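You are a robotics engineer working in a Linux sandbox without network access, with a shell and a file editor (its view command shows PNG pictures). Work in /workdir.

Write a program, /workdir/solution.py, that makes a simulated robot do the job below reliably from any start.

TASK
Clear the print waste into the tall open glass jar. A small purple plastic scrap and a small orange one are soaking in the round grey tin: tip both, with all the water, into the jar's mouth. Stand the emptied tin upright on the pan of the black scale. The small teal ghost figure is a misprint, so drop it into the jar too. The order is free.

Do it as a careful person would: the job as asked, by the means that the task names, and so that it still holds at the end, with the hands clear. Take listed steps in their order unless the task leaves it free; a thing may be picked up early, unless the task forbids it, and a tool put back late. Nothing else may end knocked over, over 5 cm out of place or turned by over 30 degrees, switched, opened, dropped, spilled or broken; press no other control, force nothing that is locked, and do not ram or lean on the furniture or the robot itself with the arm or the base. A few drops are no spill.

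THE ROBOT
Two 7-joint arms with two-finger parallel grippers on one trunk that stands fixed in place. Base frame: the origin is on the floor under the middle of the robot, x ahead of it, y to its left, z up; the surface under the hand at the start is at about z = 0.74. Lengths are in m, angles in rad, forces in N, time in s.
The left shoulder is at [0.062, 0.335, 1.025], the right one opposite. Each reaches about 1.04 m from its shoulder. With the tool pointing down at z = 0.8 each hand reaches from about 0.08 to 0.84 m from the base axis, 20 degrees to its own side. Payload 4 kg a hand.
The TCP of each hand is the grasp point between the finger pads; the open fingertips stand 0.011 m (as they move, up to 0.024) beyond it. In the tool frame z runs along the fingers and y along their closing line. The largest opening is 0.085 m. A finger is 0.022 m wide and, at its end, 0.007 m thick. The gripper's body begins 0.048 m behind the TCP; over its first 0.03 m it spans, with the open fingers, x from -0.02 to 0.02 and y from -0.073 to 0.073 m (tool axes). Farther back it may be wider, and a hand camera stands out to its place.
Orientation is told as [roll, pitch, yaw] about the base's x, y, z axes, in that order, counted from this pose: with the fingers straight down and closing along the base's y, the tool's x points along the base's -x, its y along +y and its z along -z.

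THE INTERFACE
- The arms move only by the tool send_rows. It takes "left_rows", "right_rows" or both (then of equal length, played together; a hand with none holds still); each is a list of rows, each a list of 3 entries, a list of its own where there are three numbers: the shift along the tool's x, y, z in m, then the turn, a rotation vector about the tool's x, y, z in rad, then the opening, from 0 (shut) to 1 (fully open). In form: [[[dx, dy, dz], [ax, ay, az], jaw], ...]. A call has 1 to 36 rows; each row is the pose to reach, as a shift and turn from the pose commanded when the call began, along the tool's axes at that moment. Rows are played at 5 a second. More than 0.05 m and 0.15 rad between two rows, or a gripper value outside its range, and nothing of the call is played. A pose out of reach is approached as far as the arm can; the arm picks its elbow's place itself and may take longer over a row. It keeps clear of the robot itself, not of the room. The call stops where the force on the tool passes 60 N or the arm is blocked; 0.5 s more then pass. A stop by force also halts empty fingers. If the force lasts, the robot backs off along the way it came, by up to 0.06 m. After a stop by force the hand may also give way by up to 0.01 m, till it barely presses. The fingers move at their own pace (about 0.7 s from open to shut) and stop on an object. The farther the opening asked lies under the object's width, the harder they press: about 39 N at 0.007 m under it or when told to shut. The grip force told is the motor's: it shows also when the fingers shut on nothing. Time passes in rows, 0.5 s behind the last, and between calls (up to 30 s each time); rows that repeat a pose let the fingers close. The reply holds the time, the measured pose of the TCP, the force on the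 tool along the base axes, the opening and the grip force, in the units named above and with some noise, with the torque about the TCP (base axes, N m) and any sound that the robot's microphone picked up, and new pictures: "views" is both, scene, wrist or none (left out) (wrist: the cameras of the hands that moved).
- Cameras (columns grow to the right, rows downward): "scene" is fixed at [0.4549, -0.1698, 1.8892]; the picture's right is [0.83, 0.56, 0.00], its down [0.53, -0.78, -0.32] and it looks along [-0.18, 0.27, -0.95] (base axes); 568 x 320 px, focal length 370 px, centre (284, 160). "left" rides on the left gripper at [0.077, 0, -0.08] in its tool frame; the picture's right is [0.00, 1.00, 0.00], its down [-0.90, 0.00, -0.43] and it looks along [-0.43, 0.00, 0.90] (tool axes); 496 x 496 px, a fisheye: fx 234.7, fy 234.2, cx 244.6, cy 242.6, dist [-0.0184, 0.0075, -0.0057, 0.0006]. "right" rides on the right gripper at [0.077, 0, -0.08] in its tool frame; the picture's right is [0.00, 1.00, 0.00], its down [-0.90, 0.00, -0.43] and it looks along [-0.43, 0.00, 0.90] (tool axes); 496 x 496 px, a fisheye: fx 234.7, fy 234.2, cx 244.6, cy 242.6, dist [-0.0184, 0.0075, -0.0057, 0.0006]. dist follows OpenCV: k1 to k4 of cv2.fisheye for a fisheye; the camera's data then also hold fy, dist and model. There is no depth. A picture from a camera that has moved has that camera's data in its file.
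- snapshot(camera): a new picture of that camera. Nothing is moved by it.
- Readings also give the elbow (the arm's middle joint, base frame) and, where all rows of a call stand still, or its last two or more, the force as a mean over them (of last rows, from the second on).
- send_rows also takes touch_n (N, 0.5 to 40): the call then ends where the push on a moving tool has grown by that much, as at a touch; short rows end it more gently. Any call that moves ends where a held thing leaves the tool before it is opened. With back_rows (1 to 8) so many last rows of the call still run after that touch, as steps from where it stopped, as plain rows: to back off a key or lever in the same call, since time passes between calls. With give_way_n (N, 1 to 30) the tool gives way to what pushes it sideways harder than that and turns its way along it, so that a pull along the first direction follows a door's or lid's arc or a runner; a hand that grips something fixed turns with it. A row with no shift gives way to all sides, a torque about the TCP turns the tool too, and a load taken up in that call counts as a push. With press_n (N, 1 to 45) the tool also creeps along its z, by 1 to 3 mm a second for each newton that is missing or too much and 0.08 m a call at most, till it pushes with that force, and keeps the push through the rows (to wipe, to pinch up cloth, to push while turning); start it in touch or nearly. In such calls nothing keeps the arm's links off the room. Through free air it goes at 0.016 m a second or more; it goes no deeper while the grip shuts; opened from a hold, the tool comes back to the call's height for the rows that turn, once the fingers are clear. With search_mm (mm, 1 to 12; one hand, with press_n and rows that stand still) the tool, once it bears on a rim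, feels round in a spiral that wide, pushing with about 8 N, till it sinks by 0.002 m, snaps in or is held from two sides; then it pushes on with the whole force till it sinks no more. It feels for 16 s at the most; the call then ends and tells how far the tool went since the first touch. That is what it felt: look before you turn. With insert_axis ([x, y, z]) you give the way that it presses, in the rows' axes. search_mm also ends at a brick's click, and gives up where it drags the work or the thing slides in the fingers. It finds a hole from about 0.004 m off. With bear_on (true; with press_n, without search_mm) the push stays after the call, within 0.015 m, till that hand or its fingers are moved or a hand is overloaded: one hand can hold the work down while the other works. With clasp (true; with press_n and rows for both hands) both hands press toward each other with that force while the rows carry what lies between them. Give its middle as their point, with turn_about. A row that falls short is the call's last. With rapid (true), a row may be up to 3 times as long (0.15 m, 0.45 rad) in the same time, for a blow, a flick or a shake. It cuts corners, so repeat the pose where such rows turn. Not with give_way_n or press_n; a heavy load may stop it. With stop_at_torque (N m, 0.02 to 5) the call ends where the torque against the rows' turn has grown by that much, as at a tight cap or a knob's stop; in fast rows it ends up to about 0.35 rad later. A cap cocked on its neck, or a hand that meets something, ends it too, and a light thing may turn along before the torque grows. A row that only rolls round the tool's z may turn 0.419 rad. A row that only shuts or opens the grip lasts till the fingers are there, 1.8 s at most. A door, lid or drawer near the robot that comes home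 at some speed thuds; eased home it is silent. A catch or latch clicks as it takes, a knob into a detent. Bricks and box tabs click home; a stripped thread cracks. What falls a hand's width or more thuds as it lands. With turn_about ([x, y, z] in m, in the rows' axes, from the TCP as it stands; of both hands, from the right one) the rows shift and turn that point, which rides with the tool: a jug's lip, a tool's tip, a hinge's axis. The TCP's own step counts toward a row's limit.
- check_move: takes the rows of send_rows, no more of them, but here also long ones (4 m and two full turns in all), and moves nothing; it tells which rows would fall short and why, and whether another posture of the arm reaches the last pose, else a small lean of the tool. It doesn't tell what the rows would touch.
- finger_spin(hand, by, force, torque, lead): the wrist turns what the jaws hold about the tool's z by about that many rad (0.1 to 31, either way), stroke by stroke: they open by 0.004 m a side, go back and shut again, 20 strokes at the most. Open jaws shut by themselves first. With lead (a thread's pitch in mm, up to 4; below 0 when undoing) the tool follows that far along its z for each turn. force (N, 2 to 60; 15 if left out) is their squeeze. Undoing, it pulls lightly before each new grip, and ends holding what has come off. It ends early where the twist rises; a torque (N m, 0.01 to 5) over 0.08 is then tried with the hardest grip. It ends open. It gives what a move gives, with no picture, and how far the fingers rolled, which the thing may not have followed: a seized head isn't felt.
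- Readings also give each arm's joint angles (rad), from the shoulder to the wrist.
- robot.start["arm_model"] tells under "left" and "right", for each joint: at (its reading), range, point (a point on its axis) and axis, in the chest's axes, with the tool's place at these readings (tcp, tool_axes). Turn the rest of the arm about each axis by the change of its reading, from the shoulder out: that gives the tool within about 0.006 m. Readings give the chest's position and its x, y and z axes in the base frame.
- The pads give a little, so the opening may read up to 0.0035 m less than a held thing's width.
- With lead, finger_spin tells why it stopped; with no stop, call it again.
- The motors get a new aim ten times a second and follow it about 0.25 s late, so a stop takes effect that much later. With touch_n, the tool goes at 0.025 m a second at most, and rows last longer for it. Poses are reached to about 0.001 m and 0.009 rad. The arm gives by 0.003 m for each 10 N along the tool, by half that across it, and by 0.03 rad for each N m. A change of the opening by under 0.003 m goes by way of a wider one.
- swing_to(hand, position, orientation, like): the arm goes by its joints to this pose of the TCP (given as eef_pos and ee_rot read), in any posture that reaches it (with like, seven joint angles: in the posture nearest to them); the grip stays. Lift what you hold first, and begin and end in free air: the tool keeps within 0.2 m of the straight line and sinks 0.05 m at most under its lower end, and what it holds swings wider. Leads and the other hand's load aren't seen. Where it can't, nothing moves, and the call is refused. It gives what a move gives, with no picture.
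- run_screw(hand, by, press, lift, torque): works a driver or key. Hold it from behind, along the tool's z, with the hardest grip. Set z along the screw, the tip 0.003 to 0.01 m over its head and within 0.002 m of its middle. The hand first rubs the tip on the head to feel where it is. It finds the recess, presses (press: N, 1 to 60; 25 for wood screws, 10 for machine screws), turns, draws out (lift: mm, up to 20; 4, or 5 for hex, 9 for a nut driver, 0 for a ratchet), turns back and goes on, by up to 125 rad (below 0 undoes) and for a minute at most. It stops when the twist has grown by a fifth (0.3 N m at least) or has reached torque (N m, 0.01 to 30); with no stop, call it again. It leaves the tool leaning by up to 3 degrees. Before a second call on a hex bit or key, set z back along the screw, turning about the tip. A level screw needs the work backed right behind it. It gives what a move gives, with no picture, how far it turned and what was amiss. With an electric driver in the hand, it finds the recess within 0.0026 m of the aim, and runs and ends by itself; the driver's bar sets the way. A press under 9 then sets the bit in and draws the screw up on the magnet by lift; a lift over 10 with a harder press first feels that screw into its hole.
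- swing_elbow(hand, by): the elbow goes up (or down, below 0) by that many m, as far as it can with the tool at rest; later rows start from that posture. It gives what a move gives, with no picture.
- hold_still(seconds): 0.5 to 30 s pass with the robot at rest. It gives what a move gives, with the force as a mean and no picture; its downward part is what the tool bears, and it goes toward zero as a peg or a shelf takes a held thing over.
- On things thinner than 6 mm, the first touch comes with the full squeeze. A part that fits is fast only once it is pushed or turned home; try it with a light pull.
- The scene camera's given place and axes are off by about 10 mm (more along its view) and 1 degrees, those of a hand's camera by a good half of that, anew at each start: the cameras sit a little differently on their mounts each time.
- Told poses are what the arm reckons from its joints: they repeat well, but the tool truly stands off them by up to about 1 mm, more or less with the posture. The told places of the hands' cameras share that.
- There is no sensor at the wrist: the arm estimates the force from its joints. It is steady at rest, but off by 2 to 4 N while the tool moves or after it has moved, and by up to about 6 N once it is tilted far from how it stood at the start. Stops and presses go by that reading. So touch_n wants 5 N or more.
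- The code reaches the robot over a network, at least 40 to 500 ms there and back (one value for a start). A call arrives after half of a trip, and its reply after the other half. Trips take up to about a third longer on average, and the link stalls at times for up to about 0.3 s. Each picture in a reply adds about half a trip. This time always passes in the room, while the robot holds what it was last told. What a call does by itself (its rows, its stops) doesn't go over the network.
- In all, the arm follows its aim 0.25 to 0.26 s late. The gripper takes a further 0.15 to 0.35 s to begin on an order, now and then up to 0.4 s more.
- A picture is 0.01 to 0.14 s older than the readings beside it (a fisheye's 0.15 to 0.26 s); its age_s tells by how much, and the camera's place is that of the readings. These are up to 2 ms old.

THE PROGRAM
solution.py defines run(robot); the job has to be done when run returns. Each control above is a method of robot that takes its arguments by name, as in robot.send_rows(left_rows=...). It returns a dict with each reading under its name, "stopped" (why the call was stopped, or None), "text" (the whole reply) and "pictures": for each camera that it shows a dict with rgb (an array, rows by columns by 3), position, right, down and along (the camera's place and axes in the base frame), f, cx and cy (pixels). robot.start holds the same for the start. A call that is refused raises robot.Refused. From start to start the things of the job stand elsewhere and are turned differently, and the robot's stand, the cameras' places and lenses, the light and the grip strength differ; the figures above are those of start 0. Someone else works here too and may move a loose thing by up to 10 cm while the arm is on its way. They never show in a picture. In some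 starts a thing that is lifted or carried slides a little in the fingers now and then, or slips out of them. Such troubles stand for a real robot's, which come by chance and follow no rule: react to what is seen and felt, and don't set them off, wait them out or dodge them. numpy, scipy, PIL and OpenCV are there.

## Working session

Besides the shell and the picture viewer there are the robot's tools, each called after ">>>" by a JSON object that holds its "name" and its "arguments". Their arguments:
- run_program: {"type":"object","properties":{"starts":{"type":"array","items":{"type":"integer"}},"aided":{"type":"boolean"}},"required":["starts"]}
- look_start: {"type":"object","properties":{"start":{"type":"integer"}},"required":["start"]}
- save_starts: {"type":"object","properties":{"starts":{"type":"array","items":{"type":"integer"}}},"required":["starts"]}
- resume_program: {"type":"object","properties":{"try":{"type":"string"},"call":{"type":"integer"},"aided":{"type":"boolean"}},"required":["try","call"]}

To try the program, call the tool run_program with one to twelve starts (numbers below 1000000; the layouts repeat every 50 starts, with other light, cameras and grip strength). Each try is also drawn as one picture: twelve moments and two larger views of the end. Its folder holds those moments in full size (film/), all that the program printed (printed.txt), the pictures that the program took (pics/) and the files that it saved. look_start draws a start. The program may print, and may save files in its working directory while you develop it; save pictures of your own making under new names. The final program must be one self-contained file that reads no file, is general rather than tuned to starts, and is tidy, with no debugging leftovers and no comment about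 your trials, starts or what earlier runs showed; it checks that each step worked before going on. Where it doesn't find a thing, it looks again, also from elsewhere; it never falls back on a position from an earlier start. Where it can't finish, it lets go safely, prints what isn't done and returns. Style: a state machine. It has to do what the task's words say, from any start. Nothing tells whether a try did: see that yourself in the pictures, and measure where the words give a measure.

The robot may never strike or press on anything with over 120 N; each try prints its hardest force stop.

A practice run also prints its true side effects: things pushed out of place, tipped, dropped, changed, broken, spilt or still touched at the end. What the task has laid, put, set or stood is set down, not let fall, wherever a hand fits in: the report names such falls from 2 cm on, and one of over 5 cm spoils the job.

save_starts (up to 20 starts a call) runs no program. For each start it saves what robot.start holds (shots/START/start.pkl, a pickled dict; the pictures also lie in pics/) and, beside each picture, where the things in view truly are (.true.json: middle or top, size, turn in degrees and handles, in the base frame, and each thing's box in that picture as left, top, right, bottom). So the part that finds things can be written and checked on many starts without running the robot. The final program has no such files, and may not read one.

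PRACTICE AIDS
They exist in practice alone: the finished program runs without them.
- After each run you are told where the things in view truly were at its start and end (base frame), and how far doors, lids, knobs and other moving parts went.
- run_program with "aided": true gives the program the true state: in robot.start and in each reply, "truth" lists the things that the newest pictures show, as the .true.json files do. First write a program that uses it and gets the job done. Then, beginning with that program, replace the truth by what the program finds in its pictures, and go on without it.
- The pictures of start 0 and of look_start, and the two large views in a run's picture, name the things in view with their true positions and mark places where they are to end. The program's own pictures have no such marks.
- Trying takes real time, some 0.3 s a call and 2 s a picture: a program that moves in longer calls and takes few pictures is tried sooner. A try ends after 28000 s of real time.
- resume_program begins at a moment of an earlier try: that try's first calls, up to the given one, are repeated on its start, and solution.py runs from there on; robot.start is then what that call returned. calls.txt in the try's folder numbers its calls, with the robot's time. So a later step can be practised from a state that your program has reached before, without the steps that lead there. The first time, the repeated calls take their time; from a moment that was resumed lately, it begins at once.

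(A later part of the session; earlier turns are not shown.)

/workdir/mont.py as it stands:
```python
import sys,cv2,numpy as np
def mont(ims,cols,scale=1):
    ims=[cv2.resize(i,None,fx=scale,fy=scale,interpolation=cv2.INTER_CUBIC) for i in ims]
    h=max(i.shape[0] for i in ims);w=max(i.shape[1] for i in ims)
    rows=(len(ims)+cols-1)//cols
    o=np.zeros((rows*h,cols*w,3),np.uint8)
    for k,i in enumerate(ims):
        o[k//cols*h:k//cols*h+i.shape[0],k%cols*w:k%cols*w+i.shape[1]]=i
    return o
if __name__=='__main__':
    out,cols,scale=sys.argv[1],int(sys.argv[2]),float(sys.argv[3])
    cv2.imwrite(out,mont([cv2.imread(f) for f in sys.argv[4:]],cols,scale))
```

```bash
cd /workdir && ls && cat build.py && cat src/a_head.py src/b_cam.py
```

```text
aided.py
build.py
dd.py
devtail.py
dv.py
ev.py
exp1.py
lib0.py
mkset.py
mont.py
pics
runs
shots
show.py
solution.py
src
start0
summ.py
t1.py
t10.py
t11.py
t12.py
t13.py
t2.py
t3.py
t4.py
t5.py
t6.py
t7.py
t8.py
t9.py
v
import sys,glob
s=''.join(open(f).read() for f in sorted(glob.glob('/workdir/src/*.py')))
if sys.argv[1]=='dev': s+=open('/workdir/devtail.py').read()+''.join(open(f).read() for f in sys.argv[2:])
else: s=''.join(l for l in s.splitlines(True) if not l.rstrip().endswith('#D'))
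compile(s,'solution.py','exec');open('/workdir/solution.py','w').write(s);print(len(s.splitlines()),'lines')
"""Clear the print waste into the glass jar and stand the emptied tin on the scale.

The job is a state machine (class Job). All places come from the hand cameras,
whose mounts are first calibrated against the things on the table.
A pose is the array [x, y, z, heading, lean]: the hand's camera side faces the
heading, and the fingers lean from straight down toward it.
"""
import itertools
from collections import Counter

import cv2
import numpy as np
from scipy import ndimage
from scipy.optimize import least_squares
from scipy.spatial import cKDTree
from scipy.spatial.transform import Rotation

TABLE_Z = 0.74
WORK_AREA = (0.18, 0.76, -0.62, 0.44)  # x from, x to, y from, y to
TABLE_AREA = (0.18, 1.02, -0.70, 0.80)
JAR_RADIUS, JAR_HEIGHT = 0.050, 0.164
TIN_RADIUS, TIN_HEIGHT = 0.037, 0.050
GHOST_RADIUS, GHOST_HEIGHT = 0.020, 0.058
SCALE_LENGTH, SCALE_WIDTH, SCALE_HEIGHT = 0.220, 0.170, 0.018
PAN_OFFSET = 0.018  # from the scale's middle, away from its display
RIM_Z = TABLE_Z + JAR_HEIGHT
PAN_Z = TABLE_Z + SCALE_HEIGHT


def unit(angle):
    """Level unit vector(s) at the given bearing(s)."""
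    return np.stack([np.cos(angle), np.sin(angle)], -1)


def bearing(vector):
    return np.arctan2(vector[..., 1], vector[..., 0])


def wrap(angle):
    return (angle + np.pi) % (2 * np.pi) - np.pi


def apart(a, b):
    """Level distance between two places."""
    return float(np.hypot(a[0] - b[0], a[1] - b[1]))


def around(place, reach):
    return place[0] - reach, place[0] + reach, place[1] - reach, place[1] + reach


def at_height(xy, z):
    xy = np.asarray(xy, float)
    return np.concatenate([xy, np.broadcast_to(z, xy.shape[:-1])[..., None]], -1)


def grid(area, step):
    xs = np.arange(area[0], area[1] + step / 2, step)
    ys = np.arange(area[2], area[3] + step / 2, step)
    return np.stack(np.meshgrid(xs, ys, indexing="ij"), -1)


# ---------------------------------------------------------------- cameras

class View:
    """A picture from a hand's fisheye camera, with its geometry."""

    def __init__(self, picture, side, tool, opening, mount):
        self.side = side
        self.rgb = np.ascontiguousarray(picture["rgb"], np.uint8)
        self.focal = np.array([picture["f"], picture["fy"]])
        self.centre = np.array([picture["cx"], picture["cy"]])
        self.dist = np.asarray(picture["dist"], float)
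        self.told_place = np.asarray(picture["position"], float)
        self.told_axes = np.column_stack([picture[k] for k in ("right", "down", "along")])
        self.tool = tool
        self.remount(mount)
        rows, cols = np.indices(self.rgb.shape[:2])
        off_centre = np.hypot(cols - self.centre[0], rows - self.centre[1])
        self.free = off_centre < 0.49 * len(self.rgb)
        self.hide_gripper(opening)

        smooth = cv2.GaussianBlur(self.rgb.astype(np.float32), (0, 0), 0.8) + 10.0
        self.light = np.log(smooth.mean(-1))
        red, blue = np.log(smooth[..., 0] / smooth[..., 1]), np.log(smooth[..., 2] / smooth[..., 1])
        shade = self.light - np.percentile(self.light[self.free], 90)
        self.grey = (np.abs(red - 0.05) < 0.17) & (blue > -0.3) & (blue < 0.25)
        self.bare = self.grey & (shade > -0.7)
        self.black = (shade < -0.9) & (np.abs(red - 0.1) < 0.25) & (np.abs(blue + 0.05) < 0.3)
        greenish = (red < np.median(red[self.grey]) - 0.11) & (blue > -0.4) & (blue < 0.04)
        self.teal = ndimage.binary_propagation(greenish & (red < -0.2) & (blue > 0.5 * red - 0.08), mask=greenish)
        self.purple = (red > 0.08) & (blue > 0.42)
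        self.orange = (red > 0.5) & (blue < -0.15)

    def remount(self, mount):
        """Apply a correction of the mount: a shift and a turn in the camera's axes."""
        self.place = self.told_place + self.told_axes @ mount[:3]
        self.axes = self.told_axes @ Rotation.from_rotvec(mount[3:]).as_matrix()

    def bend(self, angle):
        return angle * np.polyval(np.r_[self.dist[::-1], 1.0], angle ** 2)

    def project(self, points):
        local = (points - self.place) @ self.axes
        radius = np.hypot(local[..., 0], local[..., 1]) + 1e-12
        gain = self.bend(np.minimum(np.arctan2(radius, local[..., 2]), 1.6)) / radius
        return self.centre + self.focal * local[..., :2] * gain[..., None]

    def local_rays(self, pixels):
        flat = (pixels - self.centre) / self.focal
        bent = np.linalg.norm(flat, axis=-1, keepdims=True) + 1e-12
        angles = np.linspace(0.0, 1.6, 200)
        angle = np.interp(bent, self.bend(angles), angles)
        return np.concatenate([flat / bent * np.sin(angle), np.cos(angle)], -1)

    def sample(self, image, points):
        """Values of an image at the projections of a 2-D array of points."""
        pixels = self.project(points).astype(np.float32)
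        return cv2.remap(image.astype(np.float32), pixels[..., 0], pixels[..., 1], cv2.INTER_LINEAR)

    def covered_by(self, points):
        """The part of the picture inside the outline of these points."""
        mask = np.zeros(self.rgb.shape[:2], np.uint8)
        cv2.fillConvexPoly(mask, cv2.convexHull(self.project(points).astype(np.int32)), 1)
        return mask > 0

    def from_tool(self, points):
        return self.tool[0] + points @ self.tool[1].T

    def hide_gripper(self, opening):
        half = opening / 2
        parts = [((-0.075, 0.075, -0.09), (-0.045, 0.045, -0.043))]  # each end: y from, y to, z
        for s in (-1, 1):
            pad = (s * (half - 0.005), s * (half + 0.016))
            joint = (s * (half - 0.007), s * (half + 0.036), -0.012)
            parts += [((*pad, 0.036 - 0.4 * half), (*pad, -0.02)), (joint, (0.0, s * 0.075, -0.08))]
        share = np.linspace(0, 1, 6)[:, None, None, None]
        for part in parts:
            corners = np.array([(x, y, z) for *ys, z in part for y in ys for x in (-0.018, 0.02)])
            points = (corners[:, None] * share + corners[None] * (1 - share)).reshape(-1, 3)
            self.free &= ~self.covered_by(self.from_tool(points))


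def match_features(views):
    """Pairs of rays (view, view, rays, rays) that meet at the same marks on the table."""
    step = 0.002
    cells = at_height(grid(TABLE_AREA, step), TABLE_Z)
    plans = []
    for view in views:
        plan = view.sample(view.light, cells)
        plan -= cv2.GaussianBlur(plan, (0, 0), 8)
        plan /= np.sqrt(cv2.GaussianBlur(plan ** 2, (0, 0), 8) + 0.01)
        usable = view.sample(view.free, cells) > 0.99
        usable &= np.linalg.norm(cells[..., :2] - view.place[:2], axis=-1) < 1.6 * (view.place[2] - TABLE_Z)
        usable = ndimage.binary_erosion(usable, iterations=8)
        plans.append((view, np.clip(128 + 50 * plan, 0, 255).astype(np.uint8), usable))
    pairs = []
    for (a, plan_a, usable_a), (b, plan_b, usable_b) in itertools.combinations(plans, 2):
        marks = cv2.goodFeaturesToTrack(plan_a, 300, 0.08, 5, mask=(usable_a & usable_b).astype(np.uint8), blockSize=5)
        if marks is None:
            continue
        moved, found, error = cv2.calcOpticalFlowPyrLK(plan_a, plan_b, marks, None, winSize=(13, 13), maxLevel=3)
        back = cv2.calcOpticalFlowPyrLK(plan_b, plan_a, moved, None, winSize=(13, 13), maxLevel=3)[0]
        kept = ((found == 1) & (error < 12) & (np.linalg.norm(back - marks, axis=-1) < 0.3)).ravel()
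        if kept.sum() >= 5:
            rays = [view.local_rays(view.project(at_height(cells[0, 0, :2] + step * spots[kept, 0, ::-1], TABLE_Z)))
                    for view, spots in ((a, marks), (b, moved))]
            pairs.append((a, b, *rays))
    return pairs


def calibrate(views):
    """Mount corrections that make matched rays meet, for the hands that have enough of them."""
    pairs = match_features(views)
    if not pairs:
        return {}
    spread = np.tile([0.005] * 3 + [0.01] * 3, 2)

    def mounts(x):
        return dict(zip(("left", "right"), (x * spread).reshape(2, 6)))

    def misses(x):
        """By what angle each pair of rays misses, and how far over the table it meets."""
        for view in views:
            view.remount(mounts(x)[view.side])
        angles, heights = [], []
        for a, b, rays_a, rays_b in pairs:
            u, v, base = rays_a @ a.axes.T, rays_b @ b.axes.T, b.place - a.place
            normal = np.cross(u, v)
            lever = np.hypot(np.linalg.norm(np.cross(base, u), axis=1), np.linalg.norm(np.cross(base, v), axis=1))
            angles.append(normal @ base / (lever + 1e-9))
            length = np.sum(np.cross(base, v) * normal, 1) / (np.sum(normal ** 2, 1) + 1e-12)
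            heights.append(a.place[2] + length * u[:, 2] - TABLE_Z)
        return np.concatenate(angles), np.concatenate(heights)

    def residuals(x, flat):
        angles, heights = misses(x)
        return np.r_[angles / 0.001, (heights[flat] - 0.002) / 0.003, 0.3 * x]

    x = least_squares(residuals, np.zeros(12), loss="soft_l1", args=([],)).x
    for band in (0.008, 0.004):
        flat = np.abs(misses(x)[1] - 0.002) < band
        x = least_squares(residuals, x, loss="cauchy", args=(flat,)).x
    good = np.abs(misses(x)[0]) < 0.003
    note('calib', len(good), good.sum(), x * spread * 1000)  #D
    sides = np.concatenate([[(a.side, b.side)] * len(rays) for a, b, rays, _ in pairs])
    return {side: mount for side, mount in mounts(x).items() if np.sum(good & (sides == side).any(1)) >= 50}
```

```bash
cd /workdir && cat src/c_see.py src/d_arm.py
```

```text
# ---------------------------------------------------------------- finding things

def across_edge(view, image, points, normals, shifts):
    """An image's values at these distances outside of edge points."""
    return np.array([view.sample(image, points + at_height(normals * shift, 0.0)) for shift in shifts])


def silhouette(view, centres, radius, height):
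    """Outline points, outward normals and weights of upright cylinders on the table."""
    offset = view.place[:2] - centres[:, None]
    distance = np.linalg.norm(offset, axis=-1)
    normals = np.broadcast_to(unit(np.linspace(0, 2 * np.pi, 48, endpoint=False)), (len(centres), 48, 2))
    levels = np.where(np.sum(offset * normals, -1) > radius, 0.0, height)
    tangent = np.arccos(radius / np.maximum(distance, radius))
    normals = np.concatenate([normals, unit(bearing(offset) + tangent * np.repeat([-1, 1], 8))], 1)
    levels = np.hstack([levels, np.tile(np.linspace(0.06, 0.94, 8) * height, (len(centres), 2))])
    side_weight = np.clip((distance - radius) / radius * height / (view.place[2] - TABLE_Z), 0, 1)
    weights = np.hstack([np.ones((len(centres), 48)), np.repeat(side_weight, 16, 1)])
    return at_height(centres[:, None] + radius * normals, TABLE_Z + levels), normals, weights


def jar_evidence(view, centres, gap):
    """Glass dims the table behind it a little, from its outline up to its floor; water adds a dark ring there."""
    layers = np.dstack([view.light, view.bare & view.free])

    def edge(points, normals):
        """How much of a sharp step (not a shadow's slope) and of a dark line there is, and where it is seen."""
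        shifts = np.array([-gap - 0.006, -gap - 0.002, 0.0, gap + 0.002, gap + 0.006])
        light, table = np.moveaxis(across_edge(view, layers, points, normals, shifts), -1, 0)
        slope = np.maximum(light[1] - light[0], 0) + np.maximum(light[4] - light[3], 0)
        return (np.tanh((light[3] - light[1] - 1.3 * slope) / 0.03),
                np.tanh((np.minimum(light[0], light[4]) - light[2]) / 0.03), table.min(0) > 0.9)

    points, normals, weights = silhouette(view, centres, 0.97 * JAR_RADIUS, JAR_HEIGHT)
    wall, _, wall_seen = edge(points, normals)
    floor = at_height(centres[:, None] + 0.93 * JAR_RADIUS * normals[:, :48:2], TABLE_Z + 0.008)
    share = (view.place[2] - RIM_Z) / (view.place[2] - TABLE_Z)
    at_mouth = view.place[:2] + share * (floor[..., :2] - view.place[:2])
    in_mouth = np.linalg.norm(at_mouth - centres[:, None], axis=-1) < 0.9 * JAR_RADIUS
    dry, wet, floor_seen = edge(floor, -normals[:, :48:2])
    support = np.sum(wall * wall_seen * weights, 1) + np.sum(np.array([dry, wet]) * floor_seen * in_mouth, 2).max(0)
    return support, np.sum(np.maximum(wall_seen, 0.2) * weights, 1) + np.sum(np.maximum(floor_seen, 0.2) * in_mouth, 1)


def tin_evidence(view, centres, gap):
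    """The tin is grey and much darker than the table around it."""
    points, normals, weights = silhouette(view, centres, TIN_RADIUS, TIN_HEIGHT)
    inner, outer = across_edge(view, np.dstack([view.light, view.free, view.grey]), points, normals, (-gap, gap))
    weights = weights * (inner[..., 1] * outer[..., 1] > 0.9)
    darker = np.tanh((outer[..., 0] - inner[..., 0]) / 0.5) * (0.5 + 0.5 * inner[..., 2])
    return np.sum(darker * weights, 1), np.sum(weights, 1)


def ghost_evidence(view, centres, gap):
    """The standing ghost is teal up to its outline; its dome counts as a lower flat top."""
    points, normals, weights = silhouette(view, centres, 0.95 * GHOST_RADIUS, GHOST_HEIGHT - GHOST_RADIUS / 2)
    inner, outer = across_edge(view, np.dstack([view.teal, view.free]), points, normals, (-2 * gap, 2 * gap))
    weights = weights * (inner[..., 1] * outer[..., 1] > 0.9)
    return np.sum((inner[..., 0] - outer[..., 0]) * weights, 1), np.sum(weights, 1)


def find_round(views, evidence, area):
    """The place in the area that the evidence speaks for most, and how strongly (0 to 1)."""
    def scores(centres, gap):
        support, seen = np.sum([evidence(view, centres, gap) for view in views], 0)
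        return support / (seen + 10 * len(views))

    cells = grid(area, 0.005)
    parts = np.array_split(cells.reshape(-1, 2), 1 + cells.size // 10000)
    rough = np.concatenate([scores(part, 0.004) for part in parts]).reshape(cells.shape[:2])
    peaks = rough == ndimage.maximum_filter(rough, 5)
    near = np.concatenate([grid(around(peak, 0.005), 0.0005).reshape(-1, 2)
                           for peak in cells[peaks][np.argsort(-rough[peaks])[:5]]])
    fine = (scores(near, 0.0015) + scores(near, 0.003)) / 2
    note(evidence.__name__, len(views), near[np.argmax(fine)], fine.max(), 'next', np.max(fine[np.linalg.norm(near - near[np.argmax(fine)], axis=1) > 0.02], initial=0))  #D
    return near[np.argmax(fine)], float(fine.max())


def find_ghost(views, area):
    """Where several views agree on a teal thing of the ghost's bulk and height, or None."""
    cells = grid(area, 0.004)

    def teal_share(shift, height):
        layers = [view.sample(np.dstack([view.teal & view.free, view.free]), at_height(cells + shift, TABLE_Z + height))
                  for view in views]
        teal, seen = np.moveaxis(np.sum(layers, 0), -1, 0)
        return teal / np.maximum(seen, 2.0)

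    bulk = np.mean([teal_share(0.013 * unit(a), 0.02) for a in np.arange(6) * np.pi / 3], 0)
    too_tall = ndimage.maximum_filter(teal_share(0.0, GHOST_HEIGHT + 0.028), 13) > 0.9
    score = ndimage.gaussian_filter(bulk, 1.0) * ~too_tall
    note('find_ghost', score.max(), cells.reshape(-1, 2)[np.argmax(score)])  #D
    return cells.reshape(-1, 2)[np.argmax(score)] if score.max() > 0.55 else None


def measure_ghost(view, near, reach):
    """Place, bearing of the long axis and slenderness of the ghost-sized teal patch nearest to a place."""
    step = 0.001
    cells = grid(around(near, reach + 0.05), step)
    patch = view.sample(view.teal, at_height(cells, TABLE_Z + 0.024)) > 0.5
    labels, count = ndimage.label(ndimage.binary_opening(ndimage.binary_closing(patch, iterations=2), iterations=2))
    found = []
    for label in range(1, count + 1):
        shape = cv2.moments(cv2.convexHull(np.argwhere(labels == label).astype(np.int32)))
        if 0.0006 < shape["m00"] * step ** 2 < 0.005:
            place = cells[0, 0] + step * np.array([shape["m10"], shape["m01"]]) / shape["m00"]
            sizes, axes = np.linalg.eigh([[shape["mu20"], shape["mu11"]], [shape["mu11"], shape["mu02"]]])
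            if apart(place, near) < reach:
                found.append((place, float(bearing(axes[:, 1])), float(np.sqrt(sizes[1] / sizes[0]))))
    return min(found, key=lambda ghost: apart(ghost[0], near), default=None)


def find_pan(views, area):
    """The middle of the pan of the black slab that has the scale's size and a display, or None."""
    half = np.array([SCALE_LENGTH, SCALE_WIDTH]) / 2
    border = np.array([p for a in np.linspace(-0.8, 0.8, 7) for p in ((a, -1), (a, 1), (-1, a), (1, a))])
    outward = np.trunc(border)
    inside = grid((-0.05, 0.08, -0.06, 0.06), 0.03).reshape(-1, 2)
    display = grid((-0.09, -0.08, -0.015, 0.015), 0.01).reshape(-1, 2)
    step = 0.002
    cells = grid(np.add(area, [-0.16, 0.16, -0.16, 0.16]), step)
    plan = np.sum([view.sample(np.dstack([view.black & view.free, view.free]), at_height(cells, PAN_Z))
                   for view in views], 0)

    def black_share(places):
        index = np.clip(np.rint((places - cells[0, 0]) / step).astype(int), 0, np.array(plan.shape[:2]) - 1)
        black, seen = plan[index[..., 0], index[..., 1]].sum(1).T
        return (black + 1) / (seen + 2)

    def best_fit(centres, turns, gap):
        fits = []
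        for turn in turns:
            axes = np.array([unit(turn), unit(turn + np.pi / 2)])
            within, beyond, pan, screen = (black_share(centres[:, None] + spots @ axes) for spots in (
                border * half - gap * outward, border * half + gap * outward, inside, display))
            score = (within - beyond) * (0.5 + 0.5 * pan) * (1 - 0.5 * screen)
            fits.append((score.max(), turn, centres[np.argmax(score)]))
        return max(fits, key=lambda fit: fit[0])

    _, turn, centre = best_fit(grid(area, 0.01).reshape(-1, 2), np.radians(np.arange(0, 360, 10)), 0.012)
    score, turn, centre = best_fit(grid(around(centre, 0.014), step).reshape(-1, 2),
                                   turn + np.radians(np.arange(-8, 9)), 0.004)
    note('find_pan', len(views), centre + PAN_OFFSET * unit(turn), turn, score)  #D
    return centre + PAN_OFFSET * unit(turn) if score > 0.4 else None


def rim_sharpness(view, centres, normals):
    """How well tin rims with these middles and this ring of outward normals lie on sharp edges."""
    profile = np.array([view.sample(view.light, centres[:, None] + (TIN_RADIUS + shift) * normals)
                        for shift in (-0.0022, -0.0005, 0.0012)])
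    return np.mean(np.tanh(np.abs(profile[2] - profile[1]) / 0.12) + np.tanh((profile[1] - profile[0]) / 0.12), -1) / 2


def find_rim(view, middle, spans, normals):
    """The tin's rim near a middle, searched along the spans, and its sharpness (0 to 1)."""
    for scale in (1.0, 0.1):
        centres = middle + scale * grid((-1, 1, -1, 1), 0.025).reshape(-1, 2) @ spans
        sharpness = rim_sharpness(view, centres, normals)
        middle = centres[np.argmax(sharpness)]
    return middle, float(sharpness.max())


def ring(count=72):
    return at_height(unit(np.linspace(0, 2 * np.pi, count, endpoint=False)), 0.0)


def scraps_within(view, points, least):
    """The scraps' colours that fill at least that many pixels inside the outline of these points."""
    region = view.covered_by(points)
    note('scraps', np.sum(view.purple & region), np.sum(view.orange & region))  #D
    return {name for name, mask in (("purple", view.purple), ("orange", view.orange))
            if np.sum(mask & region) >= least}


def find_clutter(views, known):
    """Points over the table that no view shows to be empty, apart from the known (place, radius) things."""
    cells = grid(TABLE_AREA, 0.008)
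    unknown = np.all([np.linalg.norm(cells - place, axis=-1) > radius + 0.02 for place, radius in known], 0)
    points = []
    for height in np.arange(0.015, 0.13, 0.015):
        level = at_height(cells, TABLE_Z + height)
        empty, seen = np.moveaxis(np.sum(
            [view.sample(np.dstack([view.bare & view.free, view.free]), level) for view in views], 0), -1, 0)
        past_near_edge = np.logical_or.accumulate(empty > 0.5 * seen, axis=0)
        unknown &= (empty < 0.5) & (seen > 1.5) & past_near_edge
        points.append(level[unknown])
    return np.concatenate(points)


# ---------------------------------------------------------------- arms

UPPER_ARM, FOREARM, HAND_LENGTH = 0.421, 0.314, 0.310
MAX_OPENING = 0.085
CAMERA_IN_TOOL = np.array([0.077, 0.0, -0.080])
STRAIGHT_DOWN = np.diag([-1.0, 1.0, -1.0])
SAFE_Z = RIM_Z + 0.07  # at this height the hand and its load pass over everything
SWING_Z = SAFE_Z + 0.05
STAND_OFF = 0.07  # where the fingers start from, and go back to, along their own axis
SAFE_TILT = np.radians(35)  # the full tin spills nothing at this tilt
BRISK, STEADY, SLOW, CREEP = (0.04, 0.13), (0.02, 0.09), (0.01, 0.04), (0.003, 0.02)  # m and rad in a row


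class Trouble(Exception):
    """A step did not go as planned."""


def tool_axes(poses):
    heading, lean = poses[..., 3], poses[..., 4]
    x = at_height(unit(heading) * np.cos(lean)[..., None], np.sin(lean))
    z = at_height(unit(heading) * np.sin(lean)[..., None], -np.cos(lean))
    return np.stack([x, np.cross(z, x), z], -1)


def pose_at(point, heading, lean, in_tool=(0.0, 0.0, 0.0)):
    """The pose that brings a point of the tool to the given point."""
    pose = np.r_[point, heading, lean]
    pose[:3] -= tool_axes(pose) @ in_tool
    return pose


def raised(pose, z=SAFE_Z):
    return np.r_[pose[:2], max(pose[2], z), pose[3:]]


def backed_off(pose, distance=STAND_OFF):
    return pose_at(pose[:3], *pose[3:], in_tool=(0.0, 0.0, distance))


def hand_spheres(poses, opening):
    """Middles and radii of spheres that cover the hand at these poses."""
    half = opening / 2
    tip = 0.026 - 0.3 * half
    spheres = [(0, 0, -0.075, 0.03), (0.087, 0, -0.1, 0.025), (-0.045, 0, -0.103, 0.026), (0, 0, -HAND_LENGTH, 0.06)]
    spheres += [(0, 0, z, 0.042) for z in np.arange(-0.27, -0.1, 0.03)]
    for s in (-1, 1):
        spheres += [(0, s * (half + 0.002), tip - 0.008, 0.011), (0, s * (half + 0.005), -0.008, 0.013),
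                    (0, s * (half + 0.014), tip - 0.048, 0.02), (0, s * 0.052, -0.06, 0.022),
                    (0, s * 0.05, -0.08, 0.022), (0.06, s * 0.025, -0.16, 0.028)]
    spheres = np.array(spheres)
    middles = poses[..., None, :3] + np.einsum("...ij,kj->...ki", tool_axes(poses), spheres[:, :3])
    return middles, spheres[:, 3]


class HeldTin:
    """How the tin sits in the fingers, in the tool's frame. It is upright at the lean it was taken with."""

    def __init__(self, lean):
        self.lean = lean
        self.forward, self.left, self.up = tool_axes(np.r_[0.0, 0.0, 0.0, 0.0, lean])
        self.normals = ring() @ [self.forward, self.left, self.up]
        self.rim = 0.016 * self.up - 0.004 * self.forward  # as deep as the palm allows

    def lip(self):
        return self.rim + TIN_RADIUS * self.forward

    def standing(self, place, level, heading):
        """The hand's pose when the tin stands at this place."""
        return pose_at(np.r_[place, level + TIN_HEIGHT], heading, self.lean, self.rim)

    def measure(self, view):
        """Follow a slide in the fingers; tells whether the rim was seen."""
        tcp, axes = view.tool
        spans = 0.025 * np.array([self.forward, self.up]) @ axes.T
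        rim, sharpness = find_rim(view, view.from_tool(self.rim), spans, self.normals @ axes.T)
        note('held rim', np.array([self.forward, self.up]) @ ((rim - tcp) @ axes) * 1000, sharpness)  #D
        if sharpness > 0.52:
            self.rim = (rim - tcp) @ axes
        return sharpness > 0.52

    def scraps(self, view):
        return scraps_within(view, view.from_tool(self.rim + 0.9 * TIN_RADIUS * self.normals), 40)


class Arm:
    """One arm with its gripper and camera. Both arms share the dict of latest readings."""

    def __init__(self, robot, side, readings):
        self.robot, self.side, self.readings = robot, side, readings
        self.sign = 1 if side == "left" else -1
        self.shoulder = np.add(robot.start["arm_model"][side]["point"][1], robot.start["chest position"])
        self.mount = np.zeros(6)
        self.jaw = MAX_OPENING
        self.tin = None  # a HeldTin while the tin is carried

    def read(self, name):
        return np.asarray(self.readings[f"{self.side}_{name}"], float)

    def tool(self):
        return self.read("eef_pos"), Rotation.from_euler("xyz", self.read("ee_rot")).as_matrix() @ STRAIGHT_DOWN

    def pose(self):
        tcp, axes = self.tool()
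        return np.r_[tcp, np.arctan2(axes[0, 1], -axes[1, 1]), np.arctan2(axes[2, 0], -axes[2, 2])]

    def mirrored(self, poses):
        """Poses of the left arm as this arm's."""
        return poses * [1, self.sign, 1, self.sign, 1]

    def view(self, picture=None):
        if picture is None:
            picture = self.robot.snapshot(camera=self.side)["pictures"][self.side]
        view = View(picture, self.side, self.tool(), float(self.read("opening")), self.mount)
        keep(self, picture)  #D
        if self.tin:
            view.free &= ~view.covered_by(view.from_tool(self.tin.rim + 1.1 * TIN_RADIUS * self.tin.normals))
        return view

    def wrist(self, poses):
        """The wrist's place from the shoulder."""
        return poses[..., :3] - HAND_LENGTH * tool_axes(poses)[..., 2] - self.shoulder

    def own_heading(self, poses):
        """The heading, counted from the way that the arm reaches out."""
        return wrap(poses[..., 3] - bearing(self.wrist(poses)))

    def joints(self, poses):
        """The joint angles that reach these poses with the elbow on top."""
        wrist = self.wrist(poses)
        azimuth = bearing(wrist)
        bend = np.arccos(np.clip((np.sum(wrist ** 2, -1) - UPPER_ARM ** 2 - FOREARM ** 2)
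                                 / (2 * UPPER_ARM * FOREARM), -1, 1))
        stoop = (np.arctan2(np.linalg.norm(wrist[..., :2], axis=-1), wrist[..., 2])
                 - np.arctan2(FOREARM * np.sin(bend), UPPER_ARM + FOREARM * np.cos(bend)))
        forearm = tool_axes(np.stack([azimuth] * 4 + [np.pi - stoop - bend], -1))
        hand = np.swapaxes(forearm, -1, -2) @ tool_axes(poses)
        roll = np.arctan2(-hand[..., 1, 2], -hand[..., 0, 2])
        flex = np.arccos(np.clip(hand[..., 2, 2], -1, 1))
        twist = np.arctan2(-hand[..., 2, 1], hand[..., 2, 0])
        s = self.sign
        return np.stack([-s * azimuth, stoop, 0 * bend, bend, s * roll, flex, s * twist], -1)

    def ease(self, poses):
        """The least margin (rad) to a joint's end, a singular posture or the trunk."""
        _, stoop, _, bend, roll, flex, twist = np.moveaxis(self.joints(poses), -1, 0)
        return np.min([stoop + 0.3, bend - 0.35, 2.55 - bend, 2.7 - np.abs(roll), flex, 2.04 - flex,
                       3.0 - np.abs(twist), 6 * (self.wrist(poses)[..., 0] - 0.08)], 0)

    def path_to(self, goal, pace=None, round_shoulder=False):
        """Eased poses up to the goal: on a straight line, or with the wrist going round the shoulder."""
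        pace = pace or (STEADY if self.is_holding() else BRISK)
        ends = np.array([self.pose(), goal])
        wrists = self.wrist(ends)
        azimuths, reaches = bearing(wrists), np.linalg.norm(wrists[:, :2], axis=1)
        ends[:, 3] = azimuths + self.own_heading(ends)

        def poses_at(shares):
            blend = np.column_stack([1 - shares, shares])
            poses = blend @ ends
            if round_shoulder:
                poses[:, :2] += (blend @ reaches)[:, None] * unit(blend @ azimuths) - self.wrist(poses)[:, :2]
            return poses

        steps = 20 * np.diff(poses_at(np.linspace(0, 1, 21)), axis=0)
        rows = max(np.linalg.norm(steps[:, :3], axis=1).max() / pace[0], np.linalg.norm(steps[0, 3:]) / pace[1])
        speeds = np.r_[0.3, 0.7, np.ones(max(0, int(np.ceil(rows)) - 2)), 0.7, 0.3]
        return poses_at(np.cumsum(speeds) / speeds.sum())

    def play(self, poses, **options):
        """Run through the poses; returns why the arm was stopped, or None."""
        for first in range(0, len(poses), 36):
            tcp, axes = self.tool()
            part = np.asarray(poses[first:first + 36])
            turns = Rotation.from_matrix(axes.T @ tool_axes(part)).as_rotvec()
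            rows = [[shift.tolist(), turn.tolist(), float(self.jaw / MAX_OPENING)]
                    for shift, turn in zip((part[:, :3] - tcp) @ axes, turns)]
            stopped = self.report(self.robot.send_rows(**{f"{self.side}_rows": rows}, **options))
            if stopped or not self.is_at(part[-1]):
                return stopped or "the arm fell short"
        return None

    def report(self, reply):
        """Take in a reply's readings; returns why the call was stopped, or None."""
        self.readings.update(reply)
        if "left the tool" in (reply["stopped"] or ""):
            raise Trouble("the held thing slipped out of the fingers")
        return reply["stopped"]

    def is_at(self, pose):
        tcp, axes = self.tool()
        return np.linalg.norm(tcp - pose[:3]) < 0.006 and Rotation.from_matrix(axes.T @ tool_axes(pose)).magnitude() < 0.04

    def follow(self, poses, **options):
        stopped = self.play(poses, **options)
        if stopped:
            raise Trouble(stopped)

    def move(self, goal, pace=None, **options):
        self.follow(self.path_to(goal, pace), **options)

    def rise(self, z=SAFE_Z):
        if self.pose()[2] < z - 0.01:
            self.move(raised(self.pose(), z))

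    def swing(self, goal):
        """Go by the joints to above the goal, into the posture with the elbow on top."""
        self.rise(SWING_Z)
        goal = raised(goal, SWING_Z)
        orientation = Rotation.from_matrix(tool_axes(goal) @ STRAIGHT_DOWN).as_euler("xyz")
        self.report(self.robot.swing_to(hand=self.side, position=goal[:3].tolist(),
                                        orientation=orientation.tolist(), like=self.joints(goal).tolist()))

    def is_wound_up(self):
        """Whether the shoulder or the wrist has flipped over, or is about to."""
        angles = self.read("joint angles")
        return angles[1] < 0.15 or np.abs(angles - self.joints(self.pose()))[::2].max() > 1.6

    def travel(self, goal):
        """Go to a pose over the top of everything; a held tin stays upright enough."""
        self.rise()
        if self.tin:
            goal = np.r_[goal[:4], np.clip(goal[4], self.tin.lean - SAFE_TILT, self.tin.lean)]
            self.follow(self.path_to(raised(goal), round_shoulder=True))
        elif self.is_wound_up() or self.play(self.path_to(raised(goal), round_shoulder=True)):
            self.swing(goal)
        if not self.is_at(goal):
            self.move(goal)

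    def lower_to_touch(self, goal):
        """Bring the load down on what is under it, which it should meet at the goal."""
        self.move(goal + [0, 0, 0.015, 0, 0], STEADY)
        for _ in range(2):
            touched = self.play(self.path_to(goal - [0, 0, 0.012, 0, 0], CREEP), touch_n=6)
            note('touch', (self.pose()[2] - goal[2]) * 1000, self.read("contact_force"))  #D
            if touched and self.pose()[2] < goal[2] + 0.009:
                return
        if not touched:
            raise Trouble("nothing was felt under the load")

    def let_go(self):
        """Open the fingers and draw them back along themselves, then up."""
        self.set_jaw(MAX_OPENING)
        self.tin = None
        if self.pose()[2] < SAFE_Z - 0.01:
            self.move(backed_off(self.pose()), SLOW)
        self.rise()

    def set_jaw(self, opening):
        self.jaw = float(np.clip(opening, 0.0, MAX_OPENING))
        still = [[0.0] * 3, [0.0] * 3, self.jaw / MAX_OPENING]
        self.readings.update(self.robot.send_rows(**{f"{self.side}_rows": [still] * 3}))

    def pinch_gently(self, widest, narrowest):
        """Close in small steps up to a light hold; tells whether something was met."""
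        for opening in np.arange(widest, narrowest, -0.002):
            self.set_jaw(opening)
            if self.read("grasp_force") > 7:
                return True
        return False

    def is_holding(self):
        return self.jaw < MAX_OPENING and self.read("opening") > 0.015 and self.read("grasp_force") > 2
```

```bash
cd /workdir && cat src/e_plan.py devtail.py ev.py show.py dd.py
```

```text
# ---------------------------------------------------------------- planning

SIZES = {"jar": (JAR_RADIUS, JAR_HEIGHT), "tin": (TIN_RADIUS, TIN_HEIGHT), "ghost": (GHOST_RADIUS, GHOST_HEIGHT)}
HEADINGS = np.radians(np.arange(0, 360, 10))
GHOST_GRIP_Z = TABLE_Z + 0.027
TIN_LEANS = np.radians([45, 35])
VIEW_Z = SAFE_Z + 0.1
EMPTY_TILT = np.radians(130)
LIP_SHORT = 0.012  # the stream leaves the lip forward, so the lip stays short of the jar's middle


class Table:
    """Where things were last seen, and the choice of the hand's ways among them."""

    def __init__(self):
        self.places = {}
        self.clutter = cKDTree(np.zeros((1, 3)))

    def distance(self, points, ignore=None):
        """From these points to the nearest thing on the table."""
        gaps = [self.clutter.query(points, distance_upper_bound=0.2)[0]]
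        for name in (SIZES.keys() & self.places.keys()) - {ignore}:
            radius, height = SIZES[name]
            beside = np.linalg.norm(points[..., :2] - self.places[name], axis=-1) - radius
            gaps.append(np.hypot(np.maximum(beside, 0), np.maximum(points[..., 2] - TABLE_Z - height, 0)))
        return np.min(gaps, 0)

    def free_spot(self, name):
        """The place with room around it that is nearest to where a thing was taken from."""
        spots = grid(around(self.places[name], 0.06), 0.01).reshape(-1, 2)
        room = np.minimum(self.distance(at_height(spots, TABLE_Z), ignore=name), 0.07)
        return spots[np.argmax(room - 0.3 * np.linalg.norm(spots - self.places[name], axis=1))]

    def best(self, arm, paths, costs=0.0, opening=MAX_OPENING, ignore=None):
        """The merit (over 0 if usable) and poses of the path with most room for the joints and the hand."""
        paths = np.array(paths)
        middles, radii = hand_spheres(paths, opening)
        room = np.tanh((self.distance(middles, ignore) - radii).min((1, 2)) / 0.015)
        ease = np.tanh(arm.ease(paths).min(1) / 0.35)
        turns = np.abs(arm.own_heading(paths[:, 0]) - arm.own_heading(arm.pose()))
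        merits = np.minimum(room, ease) * (1 + 0.1 * (room + ease)) * np.exp(-0.03 * turns - costs)
        return merits.max(), paths[np.argmax(merits)]

    def viewpoint(self, arm, place, lean, heading=None):
        """A pose near this lean and heading with the camera over a place, or behind it if the hand would hide it."""
        heading = arm.pose()[3] if heading is None else heading
        options = np.array([(heading + turn, lean + extra) for turn in HEADINGS for extra in (0.0, 0.2, 0.4)])
        slants = np.maximum(options[:, 1] + (0.3 if arm.tin else -0.45), 0.0)
        cameras = at_height(place - (VIEW_Z - TABLE_Z) * np.tan(slants)[:, None] * unit(options[:, 0]), VIEW_Z)
        paths = [[raised(pose_at(camera, *option, CAMERA_IN_TOOL))] for camera, option in zip(cameras, options)]
        return self.best(arm, paths, np.abs(wrap(options - [heading, lean])) @ [0.3, 1.0])[1][0]

    def approach(self, arm, name, poses, costs=0.0):
        """The way in for open fingers round a thing, or back out from it."""
        paths = [[raised(backed_off(pose)), backed_off(pose), backed_off(pose, STAND_OFF / 2), pose] for pose in poses]
        return self.best(arm, paths, costs, ignore=name)

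    def ghost_grip(self, arm, lean, axis):
        """The axis is the bearing of a lying ghost, None for a standing one."""
        headings = HEADINGS if axis is None else axis + np.add.outer([0, np.pi], [0, -0.15, 0.15]).ravel()
        return self.approach(arm, "ghost", [np.r_[self.places["ghost"], GHOST_GRIP_Z, heading, lean] for heading in headings])

    def ghost_drop(self, arm, lean):
        poses = [np.r_[self.places["jar"], RIM_Z + 0.004 + 0.02 * abs(np.sin(lean)), heading, lean] for heading in HEADINGS]
        return self.best(arm, [[raised(pose), pose] for pose in poses], ignore="jar")

    def tin_grip(self, arm, tin, place, level):
        """For the tin that stands, or is to stand, at this place on this level."""
        return self.approach(arm, "tin", [tin.standing(place, level, heading) for heading in HEADINGS])

    def pour_poses(self, tin, heading, tilts):
        """Poses that tilt the tin forward about its lip, which sinks toward the jar's mouth."""
        lip = self.places["jar"] - LIP_SHORT * unit(heading)
        return np.array([pose_at(np.r_[lip, RIM_Z + 0.02 + 0.055 * max(np.cos(tilt), 0.0)],
                                 heading, tin.lean - tilt, tin.lip()) for tilt in tilts])

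    def pour(self, arm, tin):
        tilts = np.linspace(SAFE_TILT, EMPTY_TILT, 7)
        return self.best(arm, [self.pour_poses(tin, heading, tilts) for heading in HEADINGS], opening=2 * TIN_RADIUS)

    def plan_ghost(self, arms, axis):
        """The arm (the first, unless another is clearly better) and the grip for the ghost."""
        plans = []
        for (arm, liking), lean in itertools.product(zip(arms, (1.0, 0.8)), (0.0, -0.25, 0.25, -0.5, 0.5)):
            merit, path = self.ghost_grip(arm, lean, axis)
            plans.append((liking * (1 - 0.6 * abs(lean)) * min(merit, self.ghost_drop(arm, lean)[0]), (arm, path[-1])))
            note('plan ghost', arm.side, path[-1][3:], merit, plans[-1][0])  #D
        return usable(max(plans, key=lambda plan: plan[0]), "take the ghost to the jar")

    def plan_tin(self, arms, level, to_pour):
        """The arm and the grip that serve for all that is still to be done with the tin."""
        plans = []
        for (arm, liking), lean in itertools.product(zip(arms, (1.0, 0.9)), TIN_LEANS):
            tin = HeldTin(lean)
            merit, path = self.tin_grip(arm, tin, self.places["tin"], level)
            merits = [merit, self.tin_grip(arm, tin, self.places["pan"], PAN_Z)[0]]
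            merits += [self.pour(arm, tin)[0]] if to_pour else []
            plans.append((liking * lean / TIN_LEANS[0] * min(merits), (arm, path[-1])))
            note('plan tin', arm.side, path[-1][3:], np.array(merits))  #D
        return usable(max(plans, key=lambda plan: plan[0]), "take the tin")


def usable(plan, purpose):
    """A plan without its merit, if that is good enough."""
    merit, way = plan
    if merit < 0.05:
        raise Trouble(f"there is no free way to {purpose}")
    return way




# ---- dev only
import pickle, time as _time, sys as _sys
np.set_printoptions(precision=3, suppress=True, linewidth=200)
_LOG = open('log.txt', 'w'); _DATA = []; _T = {}; _TAG = ['']; _W = {}
def _fmt(a):
    if isinstance(a, (float, np.floating)): return '%.3f' % a
    if isinstance(a, (tuple, list)): return '(' + ' '.join(_fmt(x) for x in a) + ')'
    if isinstance(a, dict): return ' '.join(f'{k}={_fmt(v)}' for k, v in a.items())
    return str(a)
def note(*a):
    if a[0] == '==': _TAG[0] = a[1]
    print(*[_fmt(x) for x in a], file=_LOG); _LOG.flush()
def _truth(r):
    T = _T
    for t in r.get('truth', []):
        for k, m in (('tin', 'scrap tin'), ('jar', 'glass storage jar'), ('pan', 'postal scale pan')):
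            if t['name'] == m: T[k] = t
    if 'pan0' not in T and 'tin' in T: T['pan0'] = np.add(T['tin']['centre'][:2], [0.288, 0.25])
    for t in r.get('truth', []):
        if t['name'] == 'small ghost figurine' and 'pan0' in T:
            if min(apart(t['centre'], T['pan0'] + o) for o in ([-0.069, -0.113], [0.073, -0.115])) > 0.006: T['ghost'] = t
    if 'truth' in r: T['scraps'] = [t['centre'] for t in r['truth'] if 'support' in t['name']]
def keep(arm, pic):
    _DATA.append(dict(tag=_TAG[0], side=arm.side, pic=pic, truth=dict(_T), mount=arm.mount.copy(),
                      tin=None if arm.tin is None else (arm.tin.lean, arm.tin.rim.copy()),
                      r={k: v for k, v in arm.readings.items() if k not in ('pictures', 'truth', 'arm_model', 'text')}))
    note('  pic', len(_DATA) - 1)
class _Spy:
    def __init__(s, robot): s._r = robot; s.start = robot.start; s.Refused = robot.Refused; s.job = None; _truth(robot.start)
    def __getattr__(s, name):
        def call(**kw):
            r = getattr(s._r, name)(**kw); _truth(r)
            side = kw.get('hand') or kw.get('camera') or ('left' if 'left_rows' in kw else 'right')
            o = ''
            if name != 'snapshot':
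                a = Arm(s, side, r); tcp, ax = a.tool()
                o = f"  {r['time']:.0f}s {side[0]} {name[:5]} {a.pose()} q{np.round(a.read('joint angles'), 1)} o{a.read('opening'):.4f} g{a.read('grasp_force'):.0f} {r['stopped'] or ''} {r.get('heard', '')}"
            for k in ('ghost', 'tin', 'jar', 'pan'):
                if k not in _T: continue
                c = np.array(_T[k].get('centre', _T[k].get('top')))
                if name != 'snapshot' and np.linalg.norm(c - tcp) < 0.035:
                    o += f" {k}@{np.round(ax.T @ (c - tcp) * 1000).astype(int)} t{_T[k].get('tilt')}"; _W[k] = c
                elif k not in _W or np.linalg.norm(_W[k] - c) > 0.0015:
                    o += f" {'MOVED ' if k in _W else ''}{k} {c} t{_T[k].get('tilt')}"; _W[k] = c
            if o: note(o)
            return r
        return call
def run(robot):
    try: Job(_Spy(robot)).run()
    finally: note('cpu', _time.process_time(), _T.get('scraps')); pickle.dump(_DATA, open('data.pkl', 'wb'))
import sys,glob,re,os
for p in sorted(sum([glob.glob('runs/'+a+'*') for a in sys.argv[1:]],[]),key=lambda p:(p[:8],int(p.split('start')[1]))):
    L=open(p+'/log.txt').read().splitlines();o=[];last={};st=''
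    for l in L:
        l=re.sub(r'\s+',' ',l).replace('[ ','[').replace(' ]',']')
        if l.startswith('=='):
            st=l[3:]
            if st not in('choose','finish_chore'): o.append('>'+''.join(w[:2] for w in st.split('_')))
        if 'TROUBLE' in l or 'crash' in l: o.append('!!'+l[:100])
        m=re.search(r'MOVED .*',l)
        g=re.search(r'MOVED ghost \[\S+ \S+ (\S+)\] t(\d+)',l)
        if g and st in('drop_ghost','check_ghost','inspect_jar','pour','locate_pan','stand_tin') and l.count('MOVED')==1: o.append(f'~{float(g.group(1))*1000-740:.0f}t{g.group(2)}')
        elif m: o.append('{'+m.group(0)[6:]+'}')
        m=re.search(r'g(\d+) .*(tin|ghost)@\[(.*?)\] t(\d+)',l)
        if m and int(m.group(1))>6:
            v=[int(x) for x in m.group(3).split()];k=m.group(2)
            if k not in last or max(abs(a-b) for a,b in zip(v,last[k]))>2: o.append(f'{k[0]}@{v}{m.group(1)}N'.replace(' ',''));last[k]=v
        m=re.match(r'(\w)\w+_evidence \d+ \[.*\] (\S+) next (\S+)',l)
        if m: o.append(f'{m.group(1)}{m.group(2)[2:4]}'+(f'/{m.group(3)[2:4]}' if float(m.group(2))-float(m.group(3))<0.15 else ''))
        m=re.match(r'(held rim|rim|find_pan).* (\S+)$',l)
        if m and (float(m.group(2))<0.62 or m.group(1)=='find_pan'): o.append(m.group(1)[-3:]+m.group(2)[2:4])
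        if l.startswith('touch'): o.append('touch'+l.split()[1][:4])
        if l.startswith('find_ghost'): o.append('G'+l.split()[1][1:4])
        if l.startswith('scraps') and st in('inspect_jar',): o.append(l[7:])
    print(p[5:],' '.join(o))
from dd import *
ims=[];cache={}
for a in sys.argv[2:]:
    r,s,tag,n=a.split(':');p=f'runs/{r}_start{s}'
    if p not in cache: cache[p]=load(p)
    d=[d for d in cache[p] if d['tag']==tag][int(n)]
    im=np.clip(255*(d['v'].rgb[...,::-1]/255)**0.8,0,255).astype(np.uint8).copy();cv2.putText(im,a,(5,485),0,0.6,(0,255,255),1);ims.append(im)
cv2.imwrite('v/a.png',mont(ims,4,float(sys.argv[1])))
NOTES=[]
def note(*a): NOTES.append(a)
import pickle,glob,os,time,sys
for f in sorted(glob.glob('/workdir/src/[a-e]_*.py')): exec(compile(open(f).read(),f,'exec'))
from mont import mont
R0=np.diag([-1.,1.,-1.])
def mk(d,mount=np.zeros(6)):
    s=d.get('side','right');r=d['r']
    return View(d['pic'],s,(np.array(r[s+'_eef_pos']),Rotation.from_euler('xyz',r[s+'_ee_rot']).as_matrix()@R0),r[s+'_opening'],mount)
def run_data(path):
    D=pickle.load(open(path+'/data.pkl','rb'))
    c='/workdir/v/mount_'+os.path.basename(path)+'.pkl'
    if not os.path.exists(c):
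        pickle.dump(calibrate([mk(d) for d in D if d['tag'] in('start','s1','s2','s3','survey')]),open(c,'wb'))
    m=pickle.load(open(c,'rb'))
    for d in D: d['v']=mk(d,m.get(d.get('side','right'),np.zeros(6)))
    return D
def load(path):
    D=pickle.load(open(path+'/data.pkl','rb'))
    m={}
    for d in D:
        if d['mount'].any(): m[d['side']]=d['mount']
    c='/workdir/v/mount_'+os.path.basename(path)+'.pkl'
    if len(m)<2:
        if not os.path.exists(c): pickle.dump(calibrate([mk(d) for d in D[:8]]),open(c,'wb'))
        m=pickle.load(open(c,'rb'))
    for d in D:
        v=d['v']=mk(d,m[d['side']])
        if d['tin']:
            t=d['held']=HeldTin(d['tin'][0]);t.rim=d['tin'][1]
            v.free&=~v.covered_by(v.from_tool(t.rim+1.1*TIN_RADIUS*t.normals))
    return D
def keep(*a): pass
def edge(im,m,c): im[m^ndimage.binary_erosion(m)]=c
def dataset(tags):
    for d in pickle.load(open('/workdir/v/set.pkl','rb')):
        if d['tag'] in tags:
            v=d['v']=mk(d,d['mount'])
            if d['tin']:
                t=d['held']=HeldTin(d['tin'][0]);t.rim=d['tin'][1]
                v.free&=~v.covered_by(v.from_tool(t.rim+1.1*TIN_RADIUS*t.normals))
            yield d
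```

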